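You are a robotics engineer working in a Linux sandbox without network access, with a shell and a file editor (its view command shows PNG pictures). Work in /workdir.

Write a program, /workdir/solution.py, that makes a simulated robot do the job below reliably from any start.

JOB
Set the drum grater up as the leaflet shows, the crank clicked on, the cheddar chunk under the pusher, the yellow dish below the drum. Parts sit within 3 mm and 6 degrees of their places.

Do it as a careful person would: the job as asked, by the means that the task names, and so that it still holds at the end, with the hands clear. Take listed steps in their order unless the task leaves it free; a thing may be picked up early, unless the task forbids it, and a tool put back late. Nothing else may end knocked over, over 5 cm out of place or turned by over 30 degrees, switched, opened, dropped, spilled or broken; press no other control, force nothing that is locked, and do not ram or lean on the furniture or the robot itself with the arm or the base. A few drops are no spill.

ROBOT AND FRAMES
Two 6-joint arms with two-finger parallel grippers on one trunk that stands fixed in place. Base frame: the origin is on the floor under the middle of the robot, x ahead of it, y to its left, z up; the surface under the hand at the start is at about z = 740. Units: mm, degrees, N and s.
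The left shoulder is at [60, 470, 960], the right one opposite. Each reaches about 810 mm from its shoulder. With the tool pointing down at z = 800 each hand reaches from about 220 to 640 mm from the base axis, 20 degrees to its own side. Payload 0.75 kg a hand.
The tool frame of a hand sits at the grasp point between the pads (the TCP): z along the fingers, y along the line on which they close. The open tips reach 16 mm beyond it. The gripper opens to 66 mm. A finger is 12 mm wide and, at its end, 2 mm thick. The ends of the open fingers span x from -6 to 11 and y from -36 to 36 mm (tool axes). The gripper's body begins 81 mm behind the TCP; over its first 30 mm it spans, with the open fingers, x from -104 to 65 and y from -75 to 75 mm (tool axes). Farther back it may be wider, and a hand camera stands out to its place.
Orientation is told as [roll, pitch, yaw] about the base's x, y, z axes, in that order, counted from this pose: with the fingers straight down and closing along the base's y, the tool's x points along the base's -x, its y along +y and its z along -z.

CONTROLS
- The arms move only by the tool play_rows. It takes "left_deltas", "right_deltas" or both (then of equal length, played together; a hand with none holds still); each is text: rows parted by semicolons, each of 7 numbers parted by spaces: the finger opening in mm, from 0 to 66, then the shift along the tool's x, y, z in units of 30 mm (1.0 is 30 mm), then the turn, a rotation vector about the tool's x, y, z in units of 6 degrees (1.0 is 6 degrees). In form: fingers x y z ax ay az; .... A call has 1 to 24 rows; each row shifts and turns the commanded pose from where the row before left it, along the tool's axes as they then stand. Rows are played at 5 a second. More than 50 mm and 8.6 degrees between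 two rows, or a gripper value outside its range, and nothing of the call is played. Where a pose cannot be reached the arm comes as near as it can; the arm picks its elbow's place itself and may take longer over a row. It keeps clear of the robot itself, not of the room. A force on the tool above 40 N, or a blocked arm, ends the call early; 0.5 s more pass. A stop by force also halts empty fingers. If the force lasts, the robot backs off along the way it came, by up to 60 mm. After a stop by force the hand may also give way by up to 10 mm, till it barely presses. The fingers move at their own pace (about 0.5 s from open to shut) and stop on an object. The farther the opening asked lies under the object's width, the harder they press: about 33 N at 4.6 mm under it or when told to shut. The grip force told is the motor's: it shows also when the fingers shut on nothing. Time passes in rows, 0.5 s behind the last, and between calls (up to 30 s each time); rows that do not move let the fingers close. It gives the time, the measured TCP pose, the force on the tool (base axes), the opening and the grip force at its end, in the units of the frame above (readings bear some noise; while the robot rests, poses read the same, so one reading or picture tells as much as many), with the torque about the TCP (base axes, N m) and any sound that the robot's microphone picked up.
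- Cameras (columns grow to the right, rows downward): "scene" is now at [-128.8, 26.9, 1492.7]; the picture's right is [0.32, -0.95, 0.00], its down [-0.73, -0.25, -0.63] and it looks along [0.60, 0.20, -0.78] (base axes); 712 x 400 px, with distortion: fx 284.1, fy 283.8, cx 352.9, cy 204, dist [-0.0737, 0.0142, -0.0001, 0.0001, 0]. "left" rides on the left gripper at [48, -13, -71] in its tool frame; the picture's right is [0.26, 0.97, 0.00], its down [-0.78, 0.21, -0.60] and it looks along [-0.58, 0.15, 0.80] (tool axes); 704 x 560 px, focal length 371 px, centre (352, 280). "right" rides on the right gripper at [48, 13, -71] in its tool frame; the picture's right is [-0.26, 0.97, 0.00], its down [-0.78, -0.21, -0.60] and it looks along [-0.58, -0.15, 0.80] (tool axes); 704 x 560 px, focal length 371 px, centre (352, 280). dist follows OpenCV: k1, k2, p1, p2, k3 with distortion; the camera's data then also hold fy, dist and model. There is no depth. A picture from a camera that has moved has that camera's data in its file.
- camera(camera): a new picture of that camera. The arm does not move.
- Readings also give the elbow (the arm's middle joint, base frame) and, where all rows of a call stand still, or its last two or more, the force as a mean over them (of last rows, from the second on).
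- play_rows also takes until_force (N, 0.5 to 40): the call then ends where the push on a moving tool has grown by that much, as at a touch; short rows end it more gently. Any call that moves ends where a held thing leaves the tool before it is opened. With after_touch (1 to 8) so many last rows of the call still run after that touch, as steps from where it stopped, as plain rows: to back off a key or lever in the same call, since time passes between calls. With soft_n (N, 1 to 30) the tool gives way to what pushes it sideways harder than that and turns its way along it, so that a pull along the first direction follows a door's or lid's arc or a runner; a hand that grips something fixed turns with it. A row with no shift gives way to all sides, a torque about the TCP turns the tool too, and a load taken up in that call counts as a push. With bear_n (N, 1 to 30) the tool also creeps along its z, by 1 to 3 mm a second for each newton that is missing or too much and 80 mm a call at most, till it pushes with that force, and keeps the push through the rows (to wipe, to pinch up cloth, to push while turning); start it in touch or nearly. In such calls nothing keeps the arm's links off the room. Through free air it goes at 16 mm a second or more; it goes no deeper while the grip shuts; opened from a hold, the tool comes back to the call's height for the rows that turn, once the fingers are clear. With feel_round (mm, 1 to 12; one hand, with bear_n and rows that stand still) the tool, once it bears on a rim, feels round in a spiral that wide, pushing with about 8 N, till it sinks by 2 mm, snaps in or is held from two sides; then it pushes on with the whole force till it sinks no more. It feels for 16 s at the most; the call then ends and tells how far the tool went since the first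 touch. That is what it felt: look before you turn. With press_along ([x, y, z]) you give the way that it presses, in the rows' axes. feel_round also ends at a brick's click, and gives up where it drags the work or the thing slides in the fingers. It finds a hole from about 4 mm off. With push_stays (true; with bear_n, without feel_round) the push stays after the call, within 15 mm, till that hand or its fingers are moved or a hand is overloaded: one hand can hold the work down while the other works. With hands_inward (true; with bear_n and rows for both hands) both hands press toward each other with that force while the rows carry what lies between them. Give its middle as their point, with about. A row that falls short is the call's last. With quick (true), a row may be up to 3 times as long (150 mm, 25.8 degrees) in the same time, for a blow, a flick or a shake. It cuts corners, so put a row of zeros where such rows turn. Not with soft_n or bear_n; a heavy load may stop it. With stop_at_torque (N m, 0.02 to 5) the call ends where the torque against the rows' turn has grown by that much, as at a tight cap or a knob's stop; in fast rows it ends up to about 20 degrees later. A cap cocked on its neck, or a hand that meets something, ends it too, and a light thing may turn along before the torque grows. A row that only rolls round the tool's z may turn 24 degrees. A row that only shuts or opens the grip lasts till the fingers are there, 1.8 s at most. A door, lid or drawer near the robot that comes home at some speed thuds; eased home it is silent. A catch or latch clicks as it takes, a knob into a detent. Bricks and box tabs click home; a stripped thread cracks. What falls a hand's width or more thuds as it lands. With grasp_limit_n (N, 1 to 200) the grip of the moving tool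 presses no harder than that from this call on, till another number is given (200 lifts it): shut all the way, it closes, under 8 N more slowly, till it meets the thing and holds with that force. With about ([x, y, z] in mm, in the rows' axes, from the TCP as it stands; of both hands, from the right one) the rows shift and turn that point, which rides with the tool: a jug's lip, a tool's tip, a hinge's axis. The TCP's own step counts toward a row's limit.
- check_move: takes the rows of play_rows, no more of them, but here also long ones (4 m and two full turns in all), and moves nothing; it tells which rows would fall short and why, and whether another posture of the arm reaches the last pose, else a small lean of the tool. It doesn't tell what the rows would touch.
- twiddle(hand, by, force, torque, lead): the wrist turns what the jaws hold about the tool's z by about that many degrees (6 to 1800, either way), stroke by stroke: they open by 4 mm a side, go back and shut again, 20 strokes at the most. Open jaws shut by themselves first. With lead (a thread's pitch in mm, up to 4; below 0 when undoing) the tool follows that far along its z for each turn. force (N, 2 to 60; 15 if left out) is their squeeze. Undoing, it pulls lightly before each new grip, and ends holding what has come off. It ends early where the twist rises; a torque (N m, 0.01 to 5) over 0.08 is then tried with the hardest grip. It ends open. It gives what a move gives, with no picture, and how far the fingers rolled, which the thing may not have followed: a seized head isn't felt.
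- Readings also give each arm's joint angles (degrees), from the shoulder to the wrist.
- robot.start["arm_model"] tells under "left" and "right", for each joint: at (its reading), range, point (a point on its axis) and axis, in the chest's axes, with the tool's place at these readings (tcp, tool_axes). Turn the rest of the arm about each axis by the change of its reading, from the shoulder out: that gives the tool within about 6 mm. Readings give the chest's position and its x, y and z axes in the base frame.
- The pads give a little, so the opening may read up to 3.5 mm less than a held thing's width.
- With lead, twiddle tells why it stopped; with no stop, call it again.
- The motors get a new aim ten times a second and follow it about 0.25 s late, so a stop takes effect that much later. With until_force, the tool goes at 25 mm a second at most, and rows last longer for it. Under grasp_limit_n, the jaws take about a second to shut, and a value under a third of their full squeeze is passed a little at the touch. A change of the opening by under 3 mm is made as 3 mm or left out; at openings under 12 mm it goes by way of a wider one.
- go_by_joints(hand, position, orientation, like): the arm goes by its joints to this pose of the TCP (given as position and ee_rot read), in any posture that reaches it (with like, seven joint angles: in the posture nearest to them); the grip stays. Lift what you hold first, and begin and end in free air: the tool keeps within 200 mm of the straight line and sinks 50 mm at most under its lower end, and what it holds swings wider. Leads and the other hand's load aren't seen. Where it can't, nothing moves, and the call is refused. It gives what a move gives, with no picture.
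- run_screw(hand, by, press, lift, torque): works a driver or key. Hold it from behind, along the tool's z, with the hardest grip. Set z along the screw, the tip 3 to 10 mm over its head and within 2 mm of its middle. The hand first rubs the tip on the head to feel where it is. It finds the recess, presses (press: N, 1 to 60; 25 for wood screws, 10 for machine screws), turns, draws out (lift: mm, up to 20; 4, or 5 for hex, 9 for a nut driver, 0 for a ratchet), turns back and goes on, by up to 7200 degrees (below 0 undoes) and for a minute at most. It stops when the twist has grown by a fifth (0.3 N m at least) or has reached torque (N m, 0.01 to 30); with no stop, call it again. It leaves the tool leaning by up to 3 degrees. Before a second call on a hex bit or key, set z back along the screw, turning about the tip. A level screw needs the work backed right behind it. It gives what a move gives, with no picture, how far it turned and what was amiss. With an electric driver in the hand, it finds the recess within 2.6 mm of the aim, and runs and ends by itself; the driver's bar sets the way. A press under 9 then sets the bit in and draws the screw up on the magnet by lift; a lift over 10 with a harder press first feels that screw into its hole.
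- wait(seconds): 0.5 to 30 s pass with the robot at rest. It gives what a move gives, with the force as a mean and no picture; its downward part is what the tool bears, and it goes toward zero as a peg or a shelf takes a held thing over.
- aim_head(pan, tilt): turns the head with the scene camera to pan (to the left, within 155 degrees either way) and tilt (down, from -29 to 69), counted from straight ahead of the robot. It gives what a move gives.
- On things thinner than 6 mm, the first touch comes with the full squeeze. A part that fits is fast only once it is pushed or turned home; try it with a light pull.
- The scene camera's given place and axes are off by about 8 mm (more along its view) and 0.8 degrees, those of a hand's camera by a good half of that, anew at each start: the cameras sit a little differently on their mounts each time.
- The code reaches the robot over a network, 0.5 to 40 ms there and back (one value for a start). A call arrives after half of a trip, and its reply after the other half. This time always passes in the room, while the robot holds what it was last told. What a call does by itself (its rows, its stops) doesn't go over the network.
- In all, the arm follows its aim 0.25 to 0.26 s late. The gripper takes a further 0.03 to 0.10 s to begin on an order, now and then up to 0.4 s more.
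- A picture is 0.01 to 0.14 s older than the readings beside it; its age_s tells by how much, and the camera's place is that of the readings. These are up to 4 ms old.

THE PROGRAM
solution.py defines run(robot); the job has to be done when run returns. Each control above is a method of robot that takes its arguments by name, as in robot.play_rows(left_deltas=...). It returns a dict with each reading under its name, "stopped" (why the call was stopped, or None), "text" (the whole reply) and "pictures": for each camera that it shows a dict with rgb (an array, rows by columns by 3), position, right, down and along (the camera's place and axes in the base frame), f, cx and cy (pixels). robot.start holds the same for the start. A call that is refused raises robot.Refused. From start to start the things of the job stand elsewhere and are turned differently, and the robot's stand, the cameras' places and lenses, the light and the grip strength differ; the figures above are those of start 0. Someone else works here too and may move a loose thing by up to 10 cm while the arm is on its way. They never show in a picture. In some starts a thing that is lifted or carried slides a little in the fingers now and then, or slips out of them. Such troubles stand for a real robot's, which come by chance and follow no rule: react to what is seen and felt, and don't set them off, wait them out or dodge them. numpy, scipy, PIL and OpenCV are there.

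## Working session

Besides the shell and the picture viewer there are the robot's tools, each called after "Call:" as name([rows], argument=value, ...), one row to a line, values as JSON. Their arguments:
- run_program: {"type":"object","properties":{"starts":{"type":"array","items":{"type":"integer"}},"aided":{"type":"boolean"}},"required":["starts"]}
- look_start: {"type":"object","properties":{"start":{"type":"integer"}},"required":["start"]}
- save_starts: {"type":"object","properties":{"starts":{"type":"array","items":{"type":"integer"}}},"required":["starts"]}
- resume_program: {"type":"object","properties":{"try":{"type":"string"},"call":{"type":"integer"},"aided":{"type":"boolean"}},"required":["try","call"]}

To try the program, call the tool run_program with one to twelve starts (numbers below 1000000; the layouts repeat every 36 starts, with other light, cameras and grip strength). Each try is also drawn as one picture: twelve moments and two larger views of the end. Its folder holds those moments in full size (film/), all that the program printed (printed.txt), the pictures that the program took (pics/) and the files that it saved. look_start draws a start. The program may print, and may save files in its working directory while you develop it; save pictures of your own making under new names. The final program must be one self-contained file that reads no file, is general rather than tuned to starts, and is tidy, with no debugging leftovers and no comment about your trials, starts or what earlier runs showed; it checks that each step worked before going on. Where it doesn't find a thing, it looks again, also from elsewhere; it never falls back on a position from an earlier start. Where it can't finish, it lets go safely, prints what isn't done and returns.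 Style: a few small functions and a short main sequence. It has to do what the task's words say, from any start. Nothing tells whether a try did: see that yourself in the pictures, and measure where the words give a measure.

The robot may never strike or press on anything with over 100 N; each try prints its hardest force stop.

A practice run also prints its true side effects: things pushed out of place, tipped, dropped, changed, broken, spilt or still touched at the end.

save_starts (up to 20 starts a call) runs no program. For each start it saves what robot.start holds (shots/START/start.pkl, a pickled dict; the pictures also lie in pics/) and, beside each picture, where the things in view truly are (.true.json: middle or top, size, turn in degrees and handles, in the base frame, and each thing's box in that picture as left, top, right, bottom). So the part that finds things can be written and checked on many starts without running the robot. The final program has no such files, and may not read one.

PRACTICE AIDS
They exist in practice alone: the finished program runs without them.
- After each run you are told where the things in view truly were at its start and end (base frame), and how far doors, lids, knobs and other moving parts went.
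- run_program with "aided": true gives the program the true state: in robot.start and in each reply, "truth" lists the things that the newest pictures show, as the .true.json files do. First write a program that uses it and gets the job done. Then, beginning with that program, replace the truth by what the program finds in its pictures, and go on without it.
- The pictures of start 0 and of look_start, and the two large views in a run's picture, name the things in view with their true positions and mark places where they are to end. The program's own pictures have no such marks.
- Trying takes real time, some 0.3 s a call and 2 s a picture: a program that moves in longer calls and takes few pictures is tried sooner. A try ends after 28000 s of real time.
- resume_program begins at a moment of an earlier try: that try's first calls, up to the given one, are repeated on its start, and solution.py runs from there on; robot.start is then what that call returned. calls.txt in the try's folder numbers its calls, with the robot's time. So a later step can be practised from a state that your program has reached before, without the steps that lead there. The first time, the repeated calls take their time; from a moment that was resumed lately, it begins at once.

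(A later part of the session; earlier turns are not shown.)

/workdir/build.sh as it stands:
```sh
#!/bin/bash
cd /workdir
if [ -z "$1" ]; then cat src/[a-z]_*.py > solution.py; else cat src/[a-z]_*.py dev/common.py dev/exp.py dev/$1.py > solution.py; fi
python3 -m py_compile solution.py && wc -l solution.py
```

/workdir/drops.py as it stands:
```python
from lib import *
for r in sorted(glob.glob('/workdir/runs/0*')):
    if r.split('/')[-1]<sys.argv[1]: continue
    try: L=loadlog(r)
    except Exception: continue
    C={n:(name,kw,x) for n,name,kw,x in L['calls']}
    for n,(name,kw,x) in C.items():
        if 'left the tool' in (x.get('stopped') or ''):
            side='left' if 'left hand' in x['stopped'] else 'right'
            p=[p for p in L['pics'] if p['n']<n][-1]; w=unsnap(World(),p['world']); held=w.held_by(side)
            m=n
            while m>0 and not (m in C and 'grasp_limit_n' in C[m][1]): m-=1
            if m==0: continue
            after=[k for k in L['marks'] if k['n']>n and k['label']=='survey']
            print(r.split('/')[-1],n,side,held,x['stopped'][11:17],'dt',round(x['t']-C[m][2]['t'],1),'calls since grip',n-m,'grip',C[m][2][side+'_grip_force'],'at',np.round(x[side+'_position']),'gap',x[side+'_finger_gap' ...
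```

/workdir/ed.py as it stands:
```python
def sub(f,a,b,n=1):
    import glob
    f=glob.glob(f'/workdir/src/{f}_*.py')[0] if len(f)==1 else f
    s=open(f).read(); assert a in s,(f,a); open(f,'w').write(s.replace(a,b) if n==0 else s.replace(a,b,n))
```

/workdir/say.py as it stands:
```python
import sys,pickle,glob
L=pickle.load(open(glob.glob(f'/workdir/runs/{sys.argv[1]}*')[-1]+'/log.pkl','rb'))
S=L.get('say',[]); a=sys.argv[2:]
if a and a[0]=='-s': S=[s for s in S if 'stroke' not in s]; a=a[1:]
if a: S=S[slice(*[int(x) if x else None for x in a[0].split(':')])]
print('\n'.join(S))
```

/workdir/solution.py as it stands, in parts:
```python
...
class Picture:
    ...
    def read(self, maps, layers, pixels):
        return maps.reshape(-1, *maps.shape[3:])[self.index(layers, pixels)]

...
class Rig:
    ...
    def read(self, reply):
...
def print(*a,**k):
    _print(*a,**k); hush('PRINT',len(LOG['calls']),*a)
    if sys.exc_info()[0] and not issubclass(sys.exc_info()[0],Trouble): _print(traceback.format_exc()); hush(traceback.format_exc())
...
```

Call:
run_program(starts=[147,148,153,159,171,177,179])

```text
start 147: the program ran to its end; ended at 1277 s after 591 calls; force stops 0; side effects: none; picture: runs/034_start147/film.png
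truly, at the start (base frame, mm): grater base middle [505.0, 86.0, 760.0], turned -74.0 degrees; grater column middle [622.0, 83.0, 777.0], turned -174.0 degrees; grater housing middle [601.0, 368.0, 790.0], turned 155.0 degrees; shredding drum middle [534.0, 271.0, 795.0], turned 73.0 degrees; cheddar chunk middle [454.0, 255.0, 761.0], turned -23.0 degrees; feed chute middle [346.0, -47.0, 770.0], turned -128.0 degrees; food pusher middle [356.0, -136.0, 773.0], turned 134.0 degrees; yellow dish middle [349.0, 222.0, 761.0], turned -21.0 degrees; grater crank middle [476.0, -125.0, 752.0], turned 85.0 degrees; cinnamon tin middle [485.0, 420.0, 748.0], turned 0.0 degrees; yellow mailer right inner wall middle [441.0, 527.0, 741.0], turned to 0.0 degrees (shut 90.0, open 0.0)
truly, at the end (base frame, mm): grater base middle [506.0, 91.0, 760.0], turned -84.0 degrees; grater column middle [509.0, 51.0, 793.0], turned 95.0 degrees; grater housing middle [510.0, 50.0, 861.0], turned -85.0 degrees; shredding drum middle [510.0, 50.0, 865.0], turned -3.0 degrees; cheddar chunk middle [509.0, 52.0, 914.0], turned 95.0 degrees; feed chute middle [510.0, 50.0, 930.0], turned -85.0 degrees; food pusher middle [509.0, 49.0, 968.0], turned 96.0 degrees; yellow dish middle [502.0, 140.0, 777.0], turned 73.0 degrees; grater crank middle [517.0, -13.0, 831.0], turned 7.0 degrees; cinnamon tin middle [485.0, 420.0, 748.0], turned 0.0 degrees; yellow mailer right inner wall middle [441.0, 527.0, 741.0], turned to 0.0 degrees (shut 90.0, open 0.0); yellow mailer right wall top middle [441.0, 559.0, 741.0], turned to 0.0 degrees (shut 90.0, open 0.0); yellow mailer right outer wall middle [441.0, 592.0, 741.0], turned to -0.0 degrees (shut 90.0, open 0.0); yellow mailer right front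 ear middle [358.0, 601.0, 741.0], turned to -0.0 degrees (shut 90.0, open 0.0); yellow mailer right back ear middle [523.0, 601.0, 741.0], turned to 0.0 degrees (shut 90.0, open 0.0)
truly, parts that move: yellow mailer right inner wall turns from 90 (shut) to 0 (open) degrees: 0 at the start, 0 to 0 on the way, 0 at the end; yellow mailer right wall top turns from 90 (shut) to 0 (open) degrees: 0 at the start, 0 to 0 on the way, 0 at the end; yellow mailer right outer wall turns from 90 (shut) to 0 (open) degrees: -0 at the start, -0 to -0 on the way, -0 at the end; yellow mailer right front ear turns from 90 (shut) to 0 (open) degrees: -0 at the start, -0 to -0 on the way, -0 at the end; yellow mailer right back ear turns from 90 (shut) to 0 (open) degrees: 0 at the start, 0 to 0 on the way, 0 at the end; yellow mailer right lid wing turns from 90 (shut) to 0 (open) degrees: 0 at the start, 0 to 0 on the way, 0 at the end; yellow mailer front wall turns from 90 (shut) to 0 (open) degrees: 0 at the start, 0 to 0 on the way, 0 at the end
Looking again: the drum does not sit right.

start 148: the program ran to its end; ended at 1120 s after 538 calls; force stops 0; side effects: none; picture: runs/034_start148/film.png
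truly, at the start (base frame, mm): grater base middle [361.0, -60.0, 760.0], turned 179.0 degrees; grater column middle [349.0, 30.0, 777.0], turned -94.0 degrees; grater housing middle [552.0, 105.0, 790.0], turned 89.0 degrees; shredding drum middle [443.0, 162.0, 795.0], turned -44.0 degrees; cheddar chunk middle [330.0, 228.0, 761.0], turned -71.0 degrees; feed chute middle [385.0, -256.0, 770.0], turned 13.0 degrees; food pusher middle [390.0, -165.0, 773.0], turned -176.0 degrees; yellow dish middle [315.0, 119.0, 761.0], turned -80.0 degrees; grater crank middle [529.0, -82.0, 752.0], turned -180.0 degrees; cinnamon tin middle [435.0, 320.0, 748.0], turned 0.0 degrees; yellow mailer right inner wall middle [391.0, 427.0, 741.0], turned to 0.0 degrees (shut 90.0, open 0.0); yellow mailer right wall top middle [391.0, 459.0, 741.0], turned to 0.0 degrees (shut 90.0, open 0.0)
truly, at the end (base frame, mm): grater base middle [361.0, -60.0, 760.0], turned 179.0 degrees; grater housing middle [322.0, -59.0, 861.0], turned 179.0 degrees; shredding drum middle [322.0, -58.0, 865.0], turned 89.0 degrees; cheddar chunk middle [323.0, -59.0, 914.0], turned -1.0 degrees; feed chute middle [321.0, -59.0, 930.0], turned 179.0 degrees; food pusher middle [321.0, -61.0, 968.0], turned 179.0 degrees; yellow dish middle [412.0, -61.0, 777.0], turned -61.0 degrees; grater crank middle [259.0, -56.0, 831.0], turned 87.0 degrees; cinnamon tin middle [435.0, 320.0, 748.0], turned 0.0 degrees; yellow mailer right inner wall middle [391.0, 427.0, 741.0], turned to 0.0 degrees (shut 90.0, open 0.0); yellow mailer right wall top middle [391.0, 459.0, 741.0], turned to 0.0 degrees (shut 90.0, open 0.0); yellow mailer right outer wall middle [391.0, 492.0, 741.0], turned to -0.0 degrees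 (shut 90.0, open 0.0); yellow mailer right back ear middle [473.0, 501.0, 741.0], turned to 0.0 degrees (shut 90.0, open 0.0); yellow mailer right front ear middle [308.0, 501.0, 741.0], turned to -0.0 degrees (shut 90.0, open 0.0); yellow mailer right lid wing middle [556.0, 511.0, 741.0], turned to 0.0 degrees (shut 90.0, open 0.0); yellow mailer middle [391.0, 610.0, 741.0], turned -90.0 degrees
truly, parts that move: yellow mailer right inner wall turns from 90 (shut) to 0 (open) degrees: 0 at the start, 0 to 0 on the way, 0 at the end; yellow mailer right wall top turns from 90 (shut) to 0 (open) degrees: 0 at the start, 0 to 0 on the way, 0 at the end; yellow mailer right outer wall turns from 90 (shut) to 0 (open) degrees: -0 at the start, -0 to -0 on the way, -0 at the end; yellow mailer right back ear turns from 90 (shut) to 0 (open) degrees: 0 at the start, 0 to 0 on the way, 0 at the end; yellow mailer right front ear turns from 90 (shut) to 0 (open) degrees: -0 at the start, -0 to -0 on the way, -0 at the end; yellow mailer right lid wing turns from 90 (shut) to 0 (open) degrees: 0 at the start, 0 to 0 on the way, 0 at the end; yellow mailer front wall turns from 90 (shut) to 0 (open) degrees: 0 at the start, 0 to 0 on the way, 0 at the end; yellow mailer lid turns from 90 (shut) to 0 (open) degrees: -0 at the start, -0 to -0 on the way, -0 at the end
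Looking again: stopped in row 8 (left hand): the held thing left the tool; the commanded pose is now the measured one.

start 153: the program ran to its end; ended at 2085 s after 853 calls; force stops 0; side effects: none; picture: runs/034_start153/film.png
truly, at the start (base frame, mm): grater base middle [589.0, -6.0, 760.0], turned 0.0 degrees; grater column middle [487.0, 114.0, 777.0], turned -38.0 degrees; grater housing middle [405.0, 102.0, 790.0], turned -112.0 degrees; shredding drum middle [622.0, 280.0, 795.0], turned -91.0 degrees; cheddar chunk middle [374.0, 9.0, 761.0], turned 16.0 degrees; feed chute middle [408.0, -67.0, 770.0], turned -14.0 degrees; food pusher middle [525.0, -172.0, 773.0], turned -170.0 degrees; yellow dish middle [429.0, 275.0, 761.0], turned 111.0 degrees; grater crank middle [669.0, -134.0, 752.0], turned 88.0 degrees; cinnamon tin middle [535.0, 420.0, 748.0], turned 0.0 degrees
truly, at the end (base frame, mm): grater base middle [541.0, 35.0, 760.0], turned -83.0 degrees; grater column middle [546.0, -4.0, 793.0], turned 98.0 degrees; grater housing middle [546.0, -4.0, 861.0], turned -82.0 degrees; shredding drum middle [546.0, -4.0, 865.0], turned -173.0 degrees; cheddar chunk middle [546.0, -3.0, 914.0], turned -82.0 degrees; feed chute middle [546.0, -4.0, 930.0], turned -81.0 degrees; food pusher middle [546.0, -5.0, 968.0], turned 99.0 degrees; yellow dish middle [535.0, 85.0, 777.0], turned -150.0 degrees; grater crank middle [553.0, -67.0, 831.0], turned -173.0 degrees; cinnamon tin middle [535.0, 420.0, 748.0], turned 0.0 degrees; yellow mailer right inner wall middle [491.0, 527.0, 741.0], turned to 0.0 degrees (shut 90.0, open 0.0); yellow mailer right wall top middle [491.0, 559.0, 741.0], turned to 0.0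 degrees (shut 90.0, open 0.0); yellow mailer right front ear middle [408.0, 601.0, 741.0], turned to -0.0 degrees (shut 90.0, open 0.0); yellow mailer right outer wall middle [491.0, 592.0, 741.0], turned to -0.0 degrees (shut 90.0, open 0.0); yellow mailer right back ear middle [573.0, 601.0, 741.0], turned to 0.0 degrees (shut 90.0, open 0.0)
truly, parts that move: yellow mailer right inner wall turns from 90 (shut) to 0 (open) degrees: 0 at the start, 0 to 0 on the way, 0 at the end; yellow mailer right wall top turns from 90 (shut) to 0 (open) degrees: 0 at the start, 0 to 0 on the way, 0 at the end; yellow mailer right front ear turns from 90 (shut) to 0 (open) degrees: -0 at the start, -0 to -0 on the way, -0 at the end; yellow mailer right outer wall turns from 90 (shut) to 0 (open) degrees: -0 at the start, -0 to -0 on the way, -0 at the end; yellow mailer right back ear turns from 90 (shut) to 0 (open) degrees: 0 at the start, 0 to 0 on the way, 0 at the end; yellow mailer right lid wing turns from 90 (shut) to 0 (open) degrees: 0 at the start, 0 to 0 on the way, 0 at the end
Looking again: stopped in row 4 (right hand): the held thing left the tool; the commanded pose is now the measured one.
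Looking again: the base is not where it was.
Looking again: stopped in row 4 (left hand): the held thing left the tool; the commanded pose is now the measured one.
Looking again: stopped in row 4 (left hand): the held thing left the tool; the commanded pose is now the measured one.
Looking again: the column does not sit right.
Looking again: stopped in row 6 (left hand): the held thing left the tool; the commanded pose is now the measured one.
Looking again: stopped in row 5 (left hand): the held thing left the tool; the commanded pose is now the measured one.
Looking again: stopped in row 7 (right hand): the held thing left the tool; the commanded pose is now the measured one.
Looking again: cannot see how the crank sits in the fingers.

start 159: the program ran to its end; ended at 1045 s after 486 calls; force stops 0; side effects: none; picture: runs/034_start159/film.png
truly, at the start (base frame, mm): grater base middle [488.0, 40.0, 760.0], turned -89.0 degrees; grater column middle [361.0, 92.0, 777.0], turned 131.0 degrees; grater housing middle [546.0, 244.0, 790.0], turned 116.0 degrees; shredding drum middle [440.0, 283.0, 795.0], turned -107.0 degrees; cheddar chunk middle [370.0, -7.0, 761.0], turned -49.0 degrees; feed chute middle [331.0, -136.0, 770.0], turned -110.0 degrees; food pusher middle [440.0, -116.0, 773.0], turned -102.0 degrees; yellow dish middle [324.0, 251.0, 761.0], turned -103.0 degrees; grater crank middle [588.0, 87.0, 752.0], turned -81.0 degrees; cinnamon tin middle [435.0, 370.0, 748.0], turned 0.0 degrees; yellow mailer right inner wall middle [390.0, 477.0, 741.0], turned to 0.0 degrees (shut 90.0, open 0.0)
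truly, at the end (base frame, mm): grater base middle [488.0, 40.0, 760.0], turned -89.0 degrees; grater column middle [489.0, 0.0, 793.0], turned 90.0 degrees; grater housing middle [489.0, 0.0, 861.0], turned -90.0 degrees; shredding drum middle [489.0, 1.0, 865.0], turned -180.0 degrees; cheddar chunk middle [490.0, 1.0, 914.0], turned -90.0 degrees; feed chute middle [489.0, 0.0, 930.0], turned -90.0 degrees; food pusher middle [490.0, 0.0, 968.0], turned -90.0 degrees; yellow dish middle [488.0, 89.0, 777.0], turned -29.0 degrees; grater crank middle [490.0, -63.0, 831.0], turned 2.0 degrees; cinnamon tin middle [435.0, 370.0, 748.0], turned 0.0 degrees; yellow mailer right inner wall middle [390.0, 477.0, 741.0], turned to 0.0 degrees (shut 90.0, open 0.0); yellow mailer right wall top middle [390.0, 509.0, 741.0], turned to 0.0 degrees (shut 90.0, open 0.0); yellow mailer right outer wall middle [390.0, 542.0, 741.0], turned to -0.0 degrees (shut 90.0, open 0.0); yellow mailer right back ear middle [472.0, 552.0, 741.0], turned to 0.0 degrees (shut 90.0, open 0.0); yellow mailer right front ear middle [308.0, 551.0, 741.0], turned to -0.0 degrees (shut 90.0, open 0.0); yellow mailer right lid wing middle [556.0, 562.0, 741.0], turned to 0.0 degrees (shut 90.0, open 0.0)
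truly, parts that move: yellow mailer right inner wall turns from 90 (shut) to 0 (open) degrees: 0 at the start, 0 to 0 on the way, 0 at the end; yellow mailer right wall top turns from 90 (shut) to 0 (open) degrees: 0 at the start, 0 to 0 on the way, 0 at the end; yellow mailer right outer wall turns from 90 (shut) to 0 (open) degrees: -0 at the start, -0 to -0 on the way, -0 at the end; yellow mailer right back ear turns from 90 (shut) to 0 (open) degrees: 0 at the start, 0 to 0 on the way, 0 at the end; yellow mailer right front ear turns from 90 (shut) to 0 (open) degrees: -0 at the start, -0 to -0 on the way, -0 at the end; yellow mailer right lid wing turns from 90 (shut) to 0 (open) degrees: 0 at the start, 0 to 0 on the way, 0 at the end; yellow mailer front wall turns from 90 (shut) to 0 (open) degrees: 0 at the start, 0 to 0 on the way, 0 at the end
Looking again: the housing is not where it was.
Looking again: stopped in row 5 (left hand): the held thing left the tool; the commanded pose is now the measured one.

start 171: the program ran to its end; ended at 984 s after 480 calls; force stops 0; side effects: none; picture: runs/034_start171/film.png
truly, at the start (base frame, mm): grater base middle [535.0, 20.0, 760.0], turned -90.0 degrees; grater column middle [653.0, 2.0, 777.0], turned 145.0 degrees; grater housing middle [590.0, 255.0, 790.0], turned -62.0 degrees; shredding drum middle [407.0, 62.0, 795.0], turned 12.0 degrees; cheddar chunk middle [487.0, 279.0, 761.0], turned 48.0 degrees; feed chute middle [619.0, -191.0, 770.0], turned 23.0 degrees; food pusher middle [386.0, -17.0, 773.0], turned 178.0 degrees; yellow dish middle [339.0, 191.0, 761.0], turned -168.0 degrees; grater crank middle [424.0, -147.0, 752.0], turned 119.0 degrees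; cinnamon tin middle [485.0, 370.0, 748.0], turned 0.0 degrees; yellow mailer right inner wall middle [440.0, 477.0, 741.0], turned to 0.0 degrees (shut 90.0, open 0.0); yellow mailer right wall top middle [440.0, 509.0, 741.0], turned to 0.0 degrees (shut 90.0, open 0.0)
truly, at the end (base frame, mm): grater base middle [535.0, 20.0, 760.0], turned -90.0 degrees; grater column middle [535.0, -20.0, 793.0], turned 90.0 degrees; grater housing middle [535.0, -20.0, 861.0], turned -89.0 degrees; shredding drum middle [535.0, -19.0, 865.0], turned 180.0 degrees; cheddar chunk middle [534.0, -19.0, 914.0], turned 91.0 degrees; feed chute middle [535.0, -20.0, 930.0], turned -89.0 degrees; food pusher middle [535.0, -21.0, 968.0], turned -89.0 degrees; yellow dish middle [535.0, 70.0, 777.0], turned -59.0 degrees; grater crank middle [536.0, -83.0, 831.0], turned 9.0 degrees; cinnamon tin middle [485.0, 370.0, 748.0], turned 0.0 degrees; yellow mailer right inner wall middle [440.0, 477.0, 741.0], turned to 0.0 degrees (shut 90.0, open 0.0); yellow mailer right wall top middle [440.0, 509.0, 741.0], turned to 0.0 degrees (shut 90.0, open 0.0); yellow mailer right outer wall middle [440.0, 542.0, 741.0], turned to -0.0 degrees (shut 90.0, open 0.0); yellow mailer right front ear middle [358.0, 552.0, 741.0], turned to -0.0 degrees (shut 90.0, open 0.0); yellow mailer right back ear middle [522.0, 552.0, 741.0], turned to 0.0 degrees (shut 90.0, open 0.0); yellow mailer right lid wing middle [606.0, 562.0, 741.0], turned to 0.0 degrees (shut 90.0, open 0.0)
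truly, parts that move: yellow mailer right inner wall turns from 90 (shut) to 0 (open) degrees: 0 at the start, 0 to 0 on the way, 0 at the end; yellow mailer right wall top turns from 90 (shut) to 0 (open) degrees: 0 at the start, 0 to 0 on the way, 0 at the end; yellow mailer right outer wall turns from 90 (shut) to 0 (open) degrees: -0 at the start, -0 to -0 on the way, -0 at the end; yellow mailer right front ear turns from 90 (shut) to 0 (open) degrees: -0 at the start, -0 to -0 on the way, -0 at the end; yellow mailer right back ear turns from 90 (shut) to 0 (open) degrees: 0 at the start, 0 to 0 on the way, 0 at the end; yellow mailer right lid wing turns from 90 (shut) to 0 (open) degrees: 0 at the start, 0 to 0 on the way, 0 at the end; yellow mailer front wall turns from 90 (shut) to 0 (open) degrees: 0 at the start, 0 to 0 on the way, 0 at the end

start 177: the program ran to its end; ended at 1196 s after 570 calls; force stops 0; side effects: none; picture: runs/034_start177/film.png
truly, at the start (base frame, mm): grater base middle [584.0, -63.0, 760.0], turned -90.0 degrees; grater column middle [697.0, -161.0, 777.0], turned 125.0 degrees; grater housing middle [632.0, 132.0, 790.0], turned -44.0 degrees; shredding drum middle [423.0, 32.0, 795.0], turned -99.0 degrees; cheddar chunk middle [487.0, -142.0, 761.0], turned -151.0 degrees; feed chute middle [403.0, -134.0, 770.0], turned -154.0 degrees; food pusher middle [437.0, -231.0, 773.0], turned -72.0 degrees; yellow dish middle [426.0, 130.0, 761.0], turned -93.0 degrees; grater crank middle [561.0, -230.0, 752.0], turned 154.0 degrees; cinnamon tin middle [535.0, 320.0, 748.0], turned 0.0 degrees
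truly, at the end (base frame, mm): grater base middle [537.0, -1.0, 760.0], turned -91.0 degrees; grater column middle [537.0, -41.0, 793.0], turned 88.0 degrees; grater housing middle [537.0, -41.0, 861.0], turned -93.0 degrees; shredding drum middle [537.0, -42.0, 865.0], turned 177.0 degrees; cheddar chunk middle [537.0, -40.0, 914.0], turned 87.0 degrees; feed chute middle [537.0, -42.0, 930.0], turned -92.0 degrees; food pusher middle [538.0, -42.0, 968.0], turned -92.0 degrees; yellow dish middle [539.0, 48.0, 777.0], turned 174.0 degrees; grater crank middle [534.0, -106.0, 831.0], turned 0.0 degrees; yellow mailer right inner wall middle [491.0, 427.0, 741.0], turned to 0.0 degrees (shut 90.0, open 0.0); yellow mailer right wall top middle [491.0, 459.0, 741.0], turned to 0.0 degrees (shut 90.0, open 0.0); yellow mailer right front ear middle [408.0, 501.0, 741.0], turned to -0.0 degrees (shut 90.0, open 0.0); cinnamon tin middle [535.0, 320.0, 748.0], turned 0.0 degrees; yellow mailer right outer wall middle [491.0, 492.0, 741.0], turned to -0.0 degrees (shut 90.0, open 0.0); yellow mailer right back ear middle [573.0, 501.0, 741.0], turned to 0.0 degrees (shut 90.0, open 0.0); yellow mailer front wall middle [407.0, 610.0, 741.0], turned to 0.0 degrees (shut 90.0, open 0.0)
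truly, parts that move: yellow mailer right inner wall turns from 90 (shut) to 0 (open) degrees: 0 at the start, 0 to 0 on the way, 0 at the end; yellow mailer right wall top turns from 90 (shut) to 0 (open) degrees: 0 at the start, 0 to 0 on the way, 0 at the end; yellow mailer right front ear turns from 90 (shut) to 0 (open) degrees: -0 at the start, -0 to -0 on the way, -0 at the end; yellow mailer right outer wall turns from 90 (shut) to 0 (open) degrees: -0 at the start, -0 to -0 on the way, -0 at the end; yellow mailer right back ear turns from 90 (shut) to 0 (open) degrees: 0 at the start, 0 to 0 on the way, 0 at the end; yellow mailer front wall turns from 90 (shut) to 0 (open) degrees: 0 at the start, 0 to 0 on the way, 0 at the end; yellow mailer right lid wing turns from 90 (shut) to 0 (open) degrees: 0 at the start, 0 to 0 on the way, 0 at the end
Looking again: stopped in row 12 (left hand): the held thing left the tool; the commanded pose is now the measured one.

start 179: the program ran to its end; ended at 1068 s after 496 calls; force stops 0; side effects: none; picture: runs/034_start179/film.png
truly, at the start (base frame, mm): grater base middle [455.0, 62.0, 760.0], turned 164.0 degrees; grater column middle [309.0, -107.0, 777.0], turned 21.0 degrees; grater housing middle [553.0, 270.0, 790.0], turned -11.0 degrees; shredding drum middle [282.0, 193.0, 795.0], turned 169.0 degrees; cheddar chunk middle [286.0, -166.0, 761.0], turned -159.0 degrees; feed chute middle [457.0, -175.0, 770.0], turned 16.0 degrees; food pusher middle [448.0, -84.0, 773.0], turned 116.0 degrees; yellow dish middle [397.0, 255.0, 761.0], turned -81.0 degrees; grater crank middle [548.0, -97.0, 752.0], turned 74.0 degrees
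truly, at the end (base frame, mm): grater base middle [455.0, 62.0, 760.0], turned 164.0 degrees; grater column middle [417.0, 73.0, 793.0], turned -16.0 degrees; grater housing middle [417.0, 73.0, 861.0], turned 164.0 degrees; shredding drum middle [417.0, 74.0, 865.0], turned 74.0 degrees; cheddar chunk middle [416.0, 73.0, 914.0], turned 164.0 degrees; feed chute middle [417.0, 74.0, 930.0], turned -16.0 degrees; food pusher middle [417.0, 74.0, 968.0], turned 164.0 degrees; yellow dish middle [503.0, 49.0, 777.0], turned -77.0 degrees; grater crank middle [356.0, 92.0, 831.0], turned 70.0 degrees; cinnamon tin middle [435.0, 420.0, 748.0], turned 0.0 degrees; yellow mailer right inner wall middle [390.0, 527.0, 741.0], turned to 0.0 degrees (shut 90.0, open 0.0); yellow mailer right wall top middle [390.0, 559.0, 741.0], turned to 0.0 degrees (shut 90.0, open 0.0); yellow mailer right outer wall middle [390.0, 592.0, 741.0], turned to -0.0 degrees (shut 90.0, open 0.0); yellow mailer right back ear middle [472.0, 602.0, 741.0], turned to 0.0 degrees (shut 90.0, open 0.0); yellow mailer right front ear middle [308.0, 601.0, 741.0], turned to -0.0 degrees (shut 90.0, open 0.0); yellow mailer right lid wing middle [556.0, 612.0, 741.0], turned to 0.0 degrees (shut 90.0, open 0.0)
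truly, parts that move: yellow mailer right inner wall turns from 90 (shut) to 0 (open) degrees: 0 at the start, 0 to 0 on the way, 0 at the end; yellow mailer right wall top turns from 90 (shut) to 0 (open) degrees: 0 at the start, 0 to 0 on the way, 0 at the end; yellow mailer right outer wall turns from 90 (shut) to 0 (open) degrees: -0 at the start, -0 to -0 on the way, -0 at the end; yellow mailer right back ear turns from 90 (shut) to 0 (open) degrees: 0 at the start, 0 to 0 on the way, 0 at the end; yellow mailer right front ear turns from 90 (shut) to 0 (open) degrees: -0 at the start, -0 to -0 on the way, -0 at the end; yellow mailer right lid wing turns from 90 (shut) to 0 (open) degrees: 0 at the start, 0 to 0 on the way, 0 at the end
```

View /workdir/runs/034_start153/film.png

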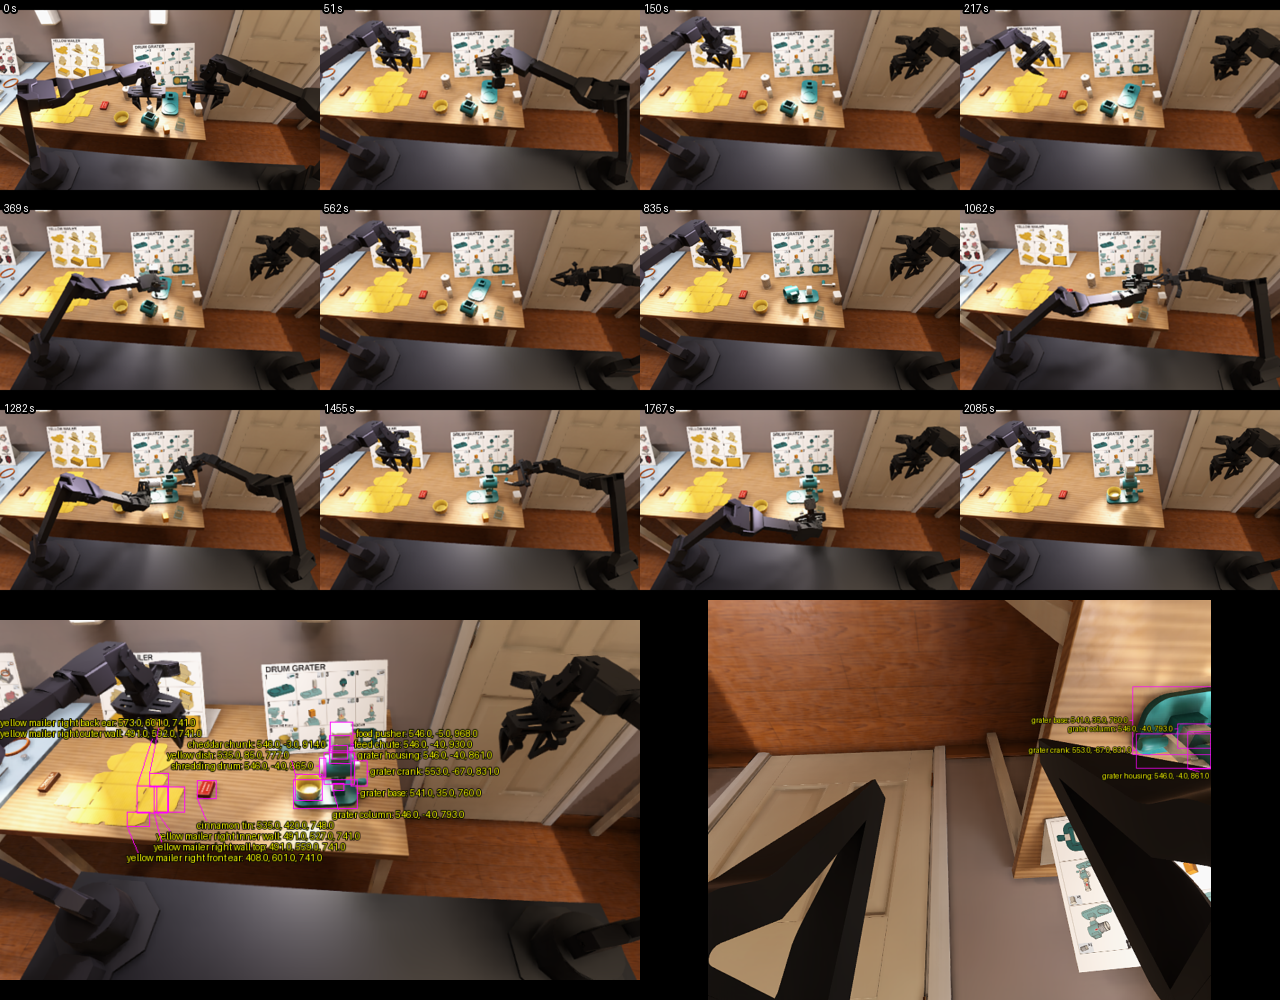

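```bash
cd /workdir; python3 say.py 034_start153 -s | grep -v "^parts\|== \|TEXT" | cut -c1-125 | sed -n 1,34p; echo ...; python3 say.py 034_start153 -s | grep -v "^parts\|== \|TEXT" | cut -c1-125 | grep -B5 "cannot see how"; python3 say.py 034_start147 | grep -v "^parts\|== \|TEXT" | cut -c1-125 | grep -B4 -A8 "does not sit"; python3 drops.py 031 | cut -c1-150
```

```text
plan column left 96 tilt 0 0 w 26 sk 0 at -3.0 -0.0 61.0 to [536. 240. 740.]
 [36] hold column True 24.8 q0.87 -0.9 0.1 1.0 -0.3 -0.1 0.2
 [39] hold column True 24.8 q0.82 -0.8 0.1 1.1 -0.2 -0.1 0.1
guide base right 5 tilt 30 sk 0.0
PRINT 62 Looking again: stopped in row 4 (right hand): the held thing left the tool; the commanded pose is now the measured o
guide base right 5 tilt 30 sk 0.0
PRINT 91 Looking again: the base is not where it was.
guide base left 7 tilt 30 sk 0.0
PRINT 127 Looking again: stopped in row 4 (left hand): the held thing left the tool; the commanded pose is now the measured o
guide base left 7 tilt 15 sk 0.0
PRINT 166 Looking again: stopped in row 4 (left hand): the held thing left the tool; the commanded pose is now the measured o
guide base left 5 tilt 45 sk -14.0
 [210] hauled -1.9 6.1 -2.5 -2.0 -0.7 1.0
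dragged 17.2 24.6 -0.3 0.0 -0.1 28.7
guide base right 7 tilt 45 sk 0
 [230] hauled -2.4 4.0 -0.0 0.0 0.4 2.4
dragged -2.4 4.3 0.4 -0.2 0.2 8.1
plan column left 0 tilt 45 44 w 26 sk 0 at -0.7 0.0 61.9 to [549.  -7. 756.]
 [246] hold column True 24.8 q0.95 0.8 -0.0 -0.4 -0.1 0.5 -0.1
 [249] hold column True 24.8 q0.95 0.6 0.0 -0.8 0.1 1.6 -0.2
 [253] lined 2.3 0.0 34.1 0.3 -0.9 0.8 sd 0.6 0.3 0.3 0.3 0.6 0.6
 [261] hold column True 24.8 q0.83 0.9 0.1 -1.0 -0.2 1.1 -0.3
PRINT 270 Looking again: the column does not sit right.
  turn housing lead 48
plan housing left 0 tilt 59 59 w 41.6 sk 0 at -4.6 0.0 99.1 to [550.  -7. 811.]
 [309] hold housing True 41.5 q0.95 0.4 0.1 1.3 -0.1 -0.0 -0.2
PRINT 310 Looking again: stopped in row 6 (left hand): the held thing left the tool; the commanded pose is now the measured o
  turn housing lead 50
plan housing left 117 tilt 32 60 w 41.7 sk 0 at -0.0 -7.8 6.5 to [374. 120. 758.]
 [370] hold housing True 41.7 q0.96 0.1 0.2 -1.6 0.4 -0.1 0.4
 [372] hold housing True 41.7 q0.98 0.0 0.3 -1.5 0.5 -0.0 0.5
plan housing left 0 tilt 0 75 w 49.7 sk 0 at -0.0 -7.9 101.2 to [550.  -7. 811.]
 [387] hold housing True 49.3 q0.00 1.0 0.0 -0.4 -0.0 0.1 -0.0
 [389] hold housing True 49.3 q0.00 1.0 0.0 -0.4 -0.0 0.1 -0.0
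...
PRINT 535 Looking again: stopped in row 7 (right hand): the held thing left the tool; the commanded pose is now the measured 
  turn drum lead 76
plan crank right 14 tilt 27 27 w 18.9 sk -14.0 at -7.3 12.3 7.9 to [376.  61. 752.]
 [577] hold crank False 18.2 q0.91 -0.4 -0.1 2.7 -6.5 -0.7 14.1
plan crank right 14 tilt 26 27 w 18.9 sk -14.0 at -8.5 14.7 9.7 to [371.  65. 752.]
PRINT 580 Looking again: cannot see how the crank sits in the fingers.
  [236] stroke 5.0 F0: -0.1 -0.3 -4.8 -0.3 0.3 0.2 | 3.8 -5.9 -0.2
  [237] stroke -0.2 F0: 1.4 -1.6 -3.4 -0.1 -0.0 0.2 | -3.1 6.0 -0.2
  [238] stroke -1.0 F2.5: 2.6 -2.2 -0.8 -0.1 -0.1 0.7 | 3.1 -3.3 1.6
 [239] hold drum True 54.9 q0.80 4.6 -0.0 -1.1 0.0 2.8 -0.2
PRINT 245 Looking again: the drum does not sit right.
  turn drum lead 64
plan drum left 2 tilt 14 15 w 55.6 sk 0 at 8.9 0.0 -1.5 to [502. 104. 865.]
 [286] hold drum True 54.9 q0.82 1.1 0.5 3.1 -0.7 2.0 1.5
 [288] hold drum True 54.9 q0.82 1.3 0.5 3.3 -0.8 2.6 1.6
 [292] lined -0.3 1.7 -86.3 -0.5 -1.7 -0.6 sd 0.4 0.4 0.3 0.3 0.4 1.1
  [297] stroke 72.3 F0: 0.1 0.1 -72.8 -0.1 0.1 -0.2 | 0.4 -0.1 -0.9
  [298] stroke 67.8 F0: 1.8 -0.8 -68.4 -0.1 0.2 0.0 | -1.4 0.7 -1.2
  [299] stroke 63.4 F0: 0.7 -0.6 -64.5 -0.1 0.2 0.0 | -3.0 1.8 -1.3
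031_start151 264 right None row 8  dt 2.8 calls since grip 1 grip 3.9 at [ 566. -140.  829.] gap 10.8 [] lands []
031_start151 301 right None row 6  dt 2.3 calls since grip 1 grip 2.9 at [ 565. -136.  835.] gap 7.3 [] lands []
031_start152 110 left None row 6  dt 2.6 calls since grip 1 grip 32.8 at [584. 288. 880.] gap 0.0 [] lands []
034_start148 213 left None row 8  dt 2.0 calls since grip 1 grip 29.9 at [479.  69. 799.] gap 0.0 [] lands []
034_start153 62 right None row 4  dt 9.6 calls since grip 7 grip 32.8 at [504.  -7. 773.] gap 0.0 [] lands []
034_start153 127 left None row 4  dt 4.3 calls since grip 3 grip 33.0 at [564. 109. 772.] gap 0.0 [] lands []
034_start153 166 left None row 4  dt 4.4 calls since grip 3 grip 33.0 at [564. 122. 772.] gap 0.0 [] lands []
034_start153 310 left housing row 6  dt 4.6 calls since grip 3 grip 32.9 at [477.  53. 948.] gap 0.0 [] lands [('housing', [[0.8, 0.5, -0.2], [490.8, 
034_start153 444 left None row 5  dt 1.9 calls since grip 1 grip 33.3 at [461. 162. 816.] gap 0.0 [] lands []
034_start153 535 right None row 7  dt 2.3 calls since grip 1 grip 33.0 at [ 657. -165.  814.] gap 0.0 [] lands []
034_start159 170 left None row 5  dt 1.9 calls since grip 1 grip 32.5 at [384. 130. 817.] gap 0.0 [] lands []
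034_start177 242 left crank row 12 dt 5.7 calls since grip 3 grip 32.9 at [368.   3. 873.] gap 0.0 [] lands [('crank', [[-0.1, 1.0, 0.1], [380.0, -15.
```

```bash
cd /workdir && cat > lint.py <<'EOF'
import ast,collections,sys
src=open('solution.py').read(); T=ast.parse(src)
use=collections.Counter(n.id for n in ast.walk(T) if isinstance(n,ast.Name) and isinstance(n.ctx,ast.Load))+collections.Counter(n.attr for n in ast.walk(T) if isinstance(n,ast.Attribute) and isinstance(n.ctx,ast.Load))
for n in ast.walk(T):
    names=[]
    if isinstance(n,(ast.FunctionDef,ast.ClassDef)): names=[n.name]
    elif isinstance(n,(ast.Import,ast.ImportFrom)): names=[a.asname or a.name for a in n.names]
    elif isinstance(n,ast.Name) and isinstance(n.ctx,ast.Store): names=[n.id]
    elif isinstance(n,ast.Attribute) and isinstance(n.ctx,ast.Store): names=[n.attr]
    for x in names:
        if not use[x] and not x.startswith('_'): print('unused',x,n.lineno)
    if isinstance(n,ast.FunctionDef):
        loc={m.id for m in ast.walk(n) if isinstance(m,ast.Name) and isinstance(m.ctx,ast.Load)}
        for a in [a.arg for a in n.args.args]+[m.id for m in ast.walk(n) if isinstance(m,ast.Name) and isinstance(m.ctx,ast.Store)]:
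            if a not in loc and a not in('self','_'): print('unused local',n.name,a)
        if n.end_lineno-n.lineno>24: print('long',n.name,n.end_lineno-n.lineno+1)
L=src.split('\n'); print('lines',len(L),'>120:',sum(len(l)>120 for l in L),'>128:',[i+1 for i,l in enumerate(L) if len(l)>128])
print('comments:',[l.strip()[-70:] for l in L if '#' in l and not l.startswith('# ---')])
EOF
./build.sh && python3 lint.py; python3 --version
```

```text
2249 solution.py
long route 33
unused run 2244
lines 2250 >120: 44 >128: [828, 984, 988, 1262, 1951]
comments: [" mean and spread of a picture's tones, counted from those of the table", 'p < self.seat.depth - 2 and attempt:  # on the square shaft, but askew']
Python 3.13.15
```

```bash
cd /workdir && sed -i 's/    for _ in range(16):\n        try/XX/' src/z_main.py && python3 - <<'EOF'
from ed import sub
sub('z','for _ in range(16):','for _ in range(24):')
sub('g','+ ["base"] * propped)','+ ["base", "dish"] * propped)')
EOF
awk 'length>120{print FILENAME":"FNR":"$0}' src/*.py | sed 's/^src\/\(.\)_[a-z]*.py/\1/'
```

```text
a:3:The parts are found by fitting their shapes to the pictures. One Kalman filter holds their poses together with the errors
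b:77:    ((-7.5, 8.5), 11, -22, 7.8), ((-10, 9), 15, -37, 10.3), ((-13, 11), 19, -55, 13), ((-10, 10), 20, -73, 13)] for x in xs])
c:13:        ("teal", loft([(0, 0, 0, 21), (15.3, 13.3, 0, 21), (15.3, 13.3, 0, 0), (20.8, 19, 2.6, 0), (20.8, 19, 2.6, 31)]))),
c:31:    "chute": Shape(("clear", loft([(25.55, 21.7, 0, 0), (28.5, 24.5, 3, 0), (28.5, 24.5, 3, 11.8), (24.4, 20.4, 2.7, 11.8),
c:41:    """A place to grip: the pads' frame, the width, how far the tips reach beyond, and whether it will do for seating."""
c:51:    return [Pinch(shift(z=z) @ turn(z=angle), width, tip, cost, seats) for z in heights for angle, width in ((90, x), (0, y))]
c:62:    "housing": box_pinches(49.7, 41.6, [96], 7)[:1] + box_pinches(49.7, 41.6, [93], 9)[1:] + box_pinches(41.7, 38, [10], 8, 1),
c:67:                for x, y, width, cost in [(34, 0, 9, 0), (34, -3, 9, 1), (34, 3, 9, 1), (0, -5, 18.9, 1), (0, 5, 18.9, 1)]),
d:79:        """Takes in that a relative pose, with covariance before, has been found to be off by twist, with covariance after."""
d:87:        """Takes in that a frame lies at this pose in another, to within sigma along its own axes or those of axes_of."""
e:80:        return offsets[best[1]] + np.clip(nudge, -0.5, 0.5), np.clip((here[best] - 0.02) / 0.06, 0, 1) * (merit[best] > 0)
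e:97:    return ((along > 0) & (along < norm(points, axis=1)[:, None]) & ((centres ** 2).sum(1) - along ** 2 < radii ** 2)).any(1)
e:145:            weighted = jacobian.T * clarity / (1 + (misses / (0.3 * reach)) ** 2) / (slack ** 2 * max(len(points) / 14, 4))
f:76:        return [name] + [part for child in self.parts if self.frames[child].parent == name for part in self.borne_by(child)]
f:169:        """Which points, given in the camera's frame, nothing hides from it; eye is its pose if that is to be another."""
f:174:            faces.append(placed(self.pose(side, camera) if own else room @ self.pose(side), fingers(self.gaps[side], 1.5).faces))
f:185:        """Points on the edges that a picture should show of a part at the pose view; of one in its seat, few will do."""
f:194:        """Fits a part to a picture and learns from a good fit; gives the fit's quality, or None if little of it shows."""
f:203:            twist = search_twist(lambda steps, wide: picture.edge_support(view @ steps, points, directions, wide).mean(1), cov)
g:50:    x, y = (np.clip(np.rint((points[..., k] - marks[0]) / CELL), 0, len(marks) - 1) for k, marks in enumerate((TOP_X, TOP_Y)))
g:84:                for face in picture.project(placed(world.pose(side, picture.camera), fingers(world.gaps[side], 2.5).faces)):
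g:89:                    cv2.circle(self.open[0], picture.project(ball).astype(int).tolist(), int(radius * picture.f / ball[2]), 0, -1)
g:93:        odds = np.array([np.exp(-0.5 * cv2.transform(np.square((tones - np.float32(mean)) / np.float32(spread)), np.ones((1, 3))))
g:123:        points, directions, spots, colours = (values[(sights @ SIGHTS[:, :3, 2].T).argmax(1)] for values in aspects(name))
g:169:        return spread_out(TOP, -hints * IN_REACH * self.vacant(TOP) * (taken.rough[taken.cells(centres)] > room), count, 22)
g:191:        poses, scores, probes = np.concatenate(poses), np.concatenate(scores), shape.centre + 0.5 * shape.radius * np.eye(3)
g:208:            return pooled([(picture.edge_support(at @ steps @ inv(middle) @ pose, points, directions, wide).mean(1), share)
g:214:        """The quality of a thing's best fit, and a copy of the world with it there; so many views are searched and checked."""
h:31:        return tuple(np.moveaxis(np.clip(np.rint((points - self.CORNER) / self.CELL), 0, self.CELLS - 1).astype(int), -1, 0))
h:56:    rows = np.r_[0, np.cumsum(np.max([travel / 25, swing / 5.5, np.abs(np.diff(dense, axis=0)).max(1) / 7], 0) / pace + 1e-6)]
h:71:        return obstacles.clearance(np.concatenate([world.balls(side, q, gap), placed(world.tool_at(side, q), cargo)], -2), radii)
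h:93:        ways = [[start, *(raised(q + RANDOM.normal(0, scatter, 6) * [1, 1, 1, 2, 1, 2], 60) for q in (start, goal)), goal]
h:213:    room = np.minimum(obstacles.rough[obstacles.cells(TOP[:, None] + np.outer([15, 50], [0, 0, 1]))].min(1), world.margins + 15)
h:245:    """The first move of the cheapest series that brings a part to one of the goals, which come first among the poses."""
h:281:    """The best hand, but for arm, and grasp to lead a part, without lifting it, through the poses of one of the ways."""
h:285:    return cheapest(costs.reshape(len(SIDES), *ways.shape[:2], -1).max(2) + way_costs[:, None], grasps, ways[:, -1], name)
k:159:        """The cheddar leans on the round drum, so the chute first goes over its top and then takes that along to the middle."""
k:206:        path = self.rig.world.joints_for(self.side, self.tool(np.interp(rows, [-1, 3], [self.gap(), end]), 2.5 * spiral))
k:241:                self.seat, twist = replace(self.seat, pose=self.seat.pose @ turn(z=twist)), -twist - np.copysign(8, twist)
l:30:    """Poses that lead the base by a short way to a site where both hands can work well; just its own if that will do."""
l:59:    swept = np.concatenate([placed(pose, SHAPES[part].surface[0][:1500]) for part, pose in ghosts[1:] + [("base", at) for at in way]])
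l:70:    way, hold = np.concatenate([between(a, b, np.linspace(0, 1, 8)) for a, b in zip(way, way[1:])]), world.pose(side, "base")
m:106:    watch(rig, shaft_side(world.pose("base")), world.points("cheddar", 100), "housing", unlike=world.pose("housing")[:3, 1:3].T)
m:140:    """Sets aside a part that may keep the hands from taking the named one or bringing it to its seat; gives its name."""
```

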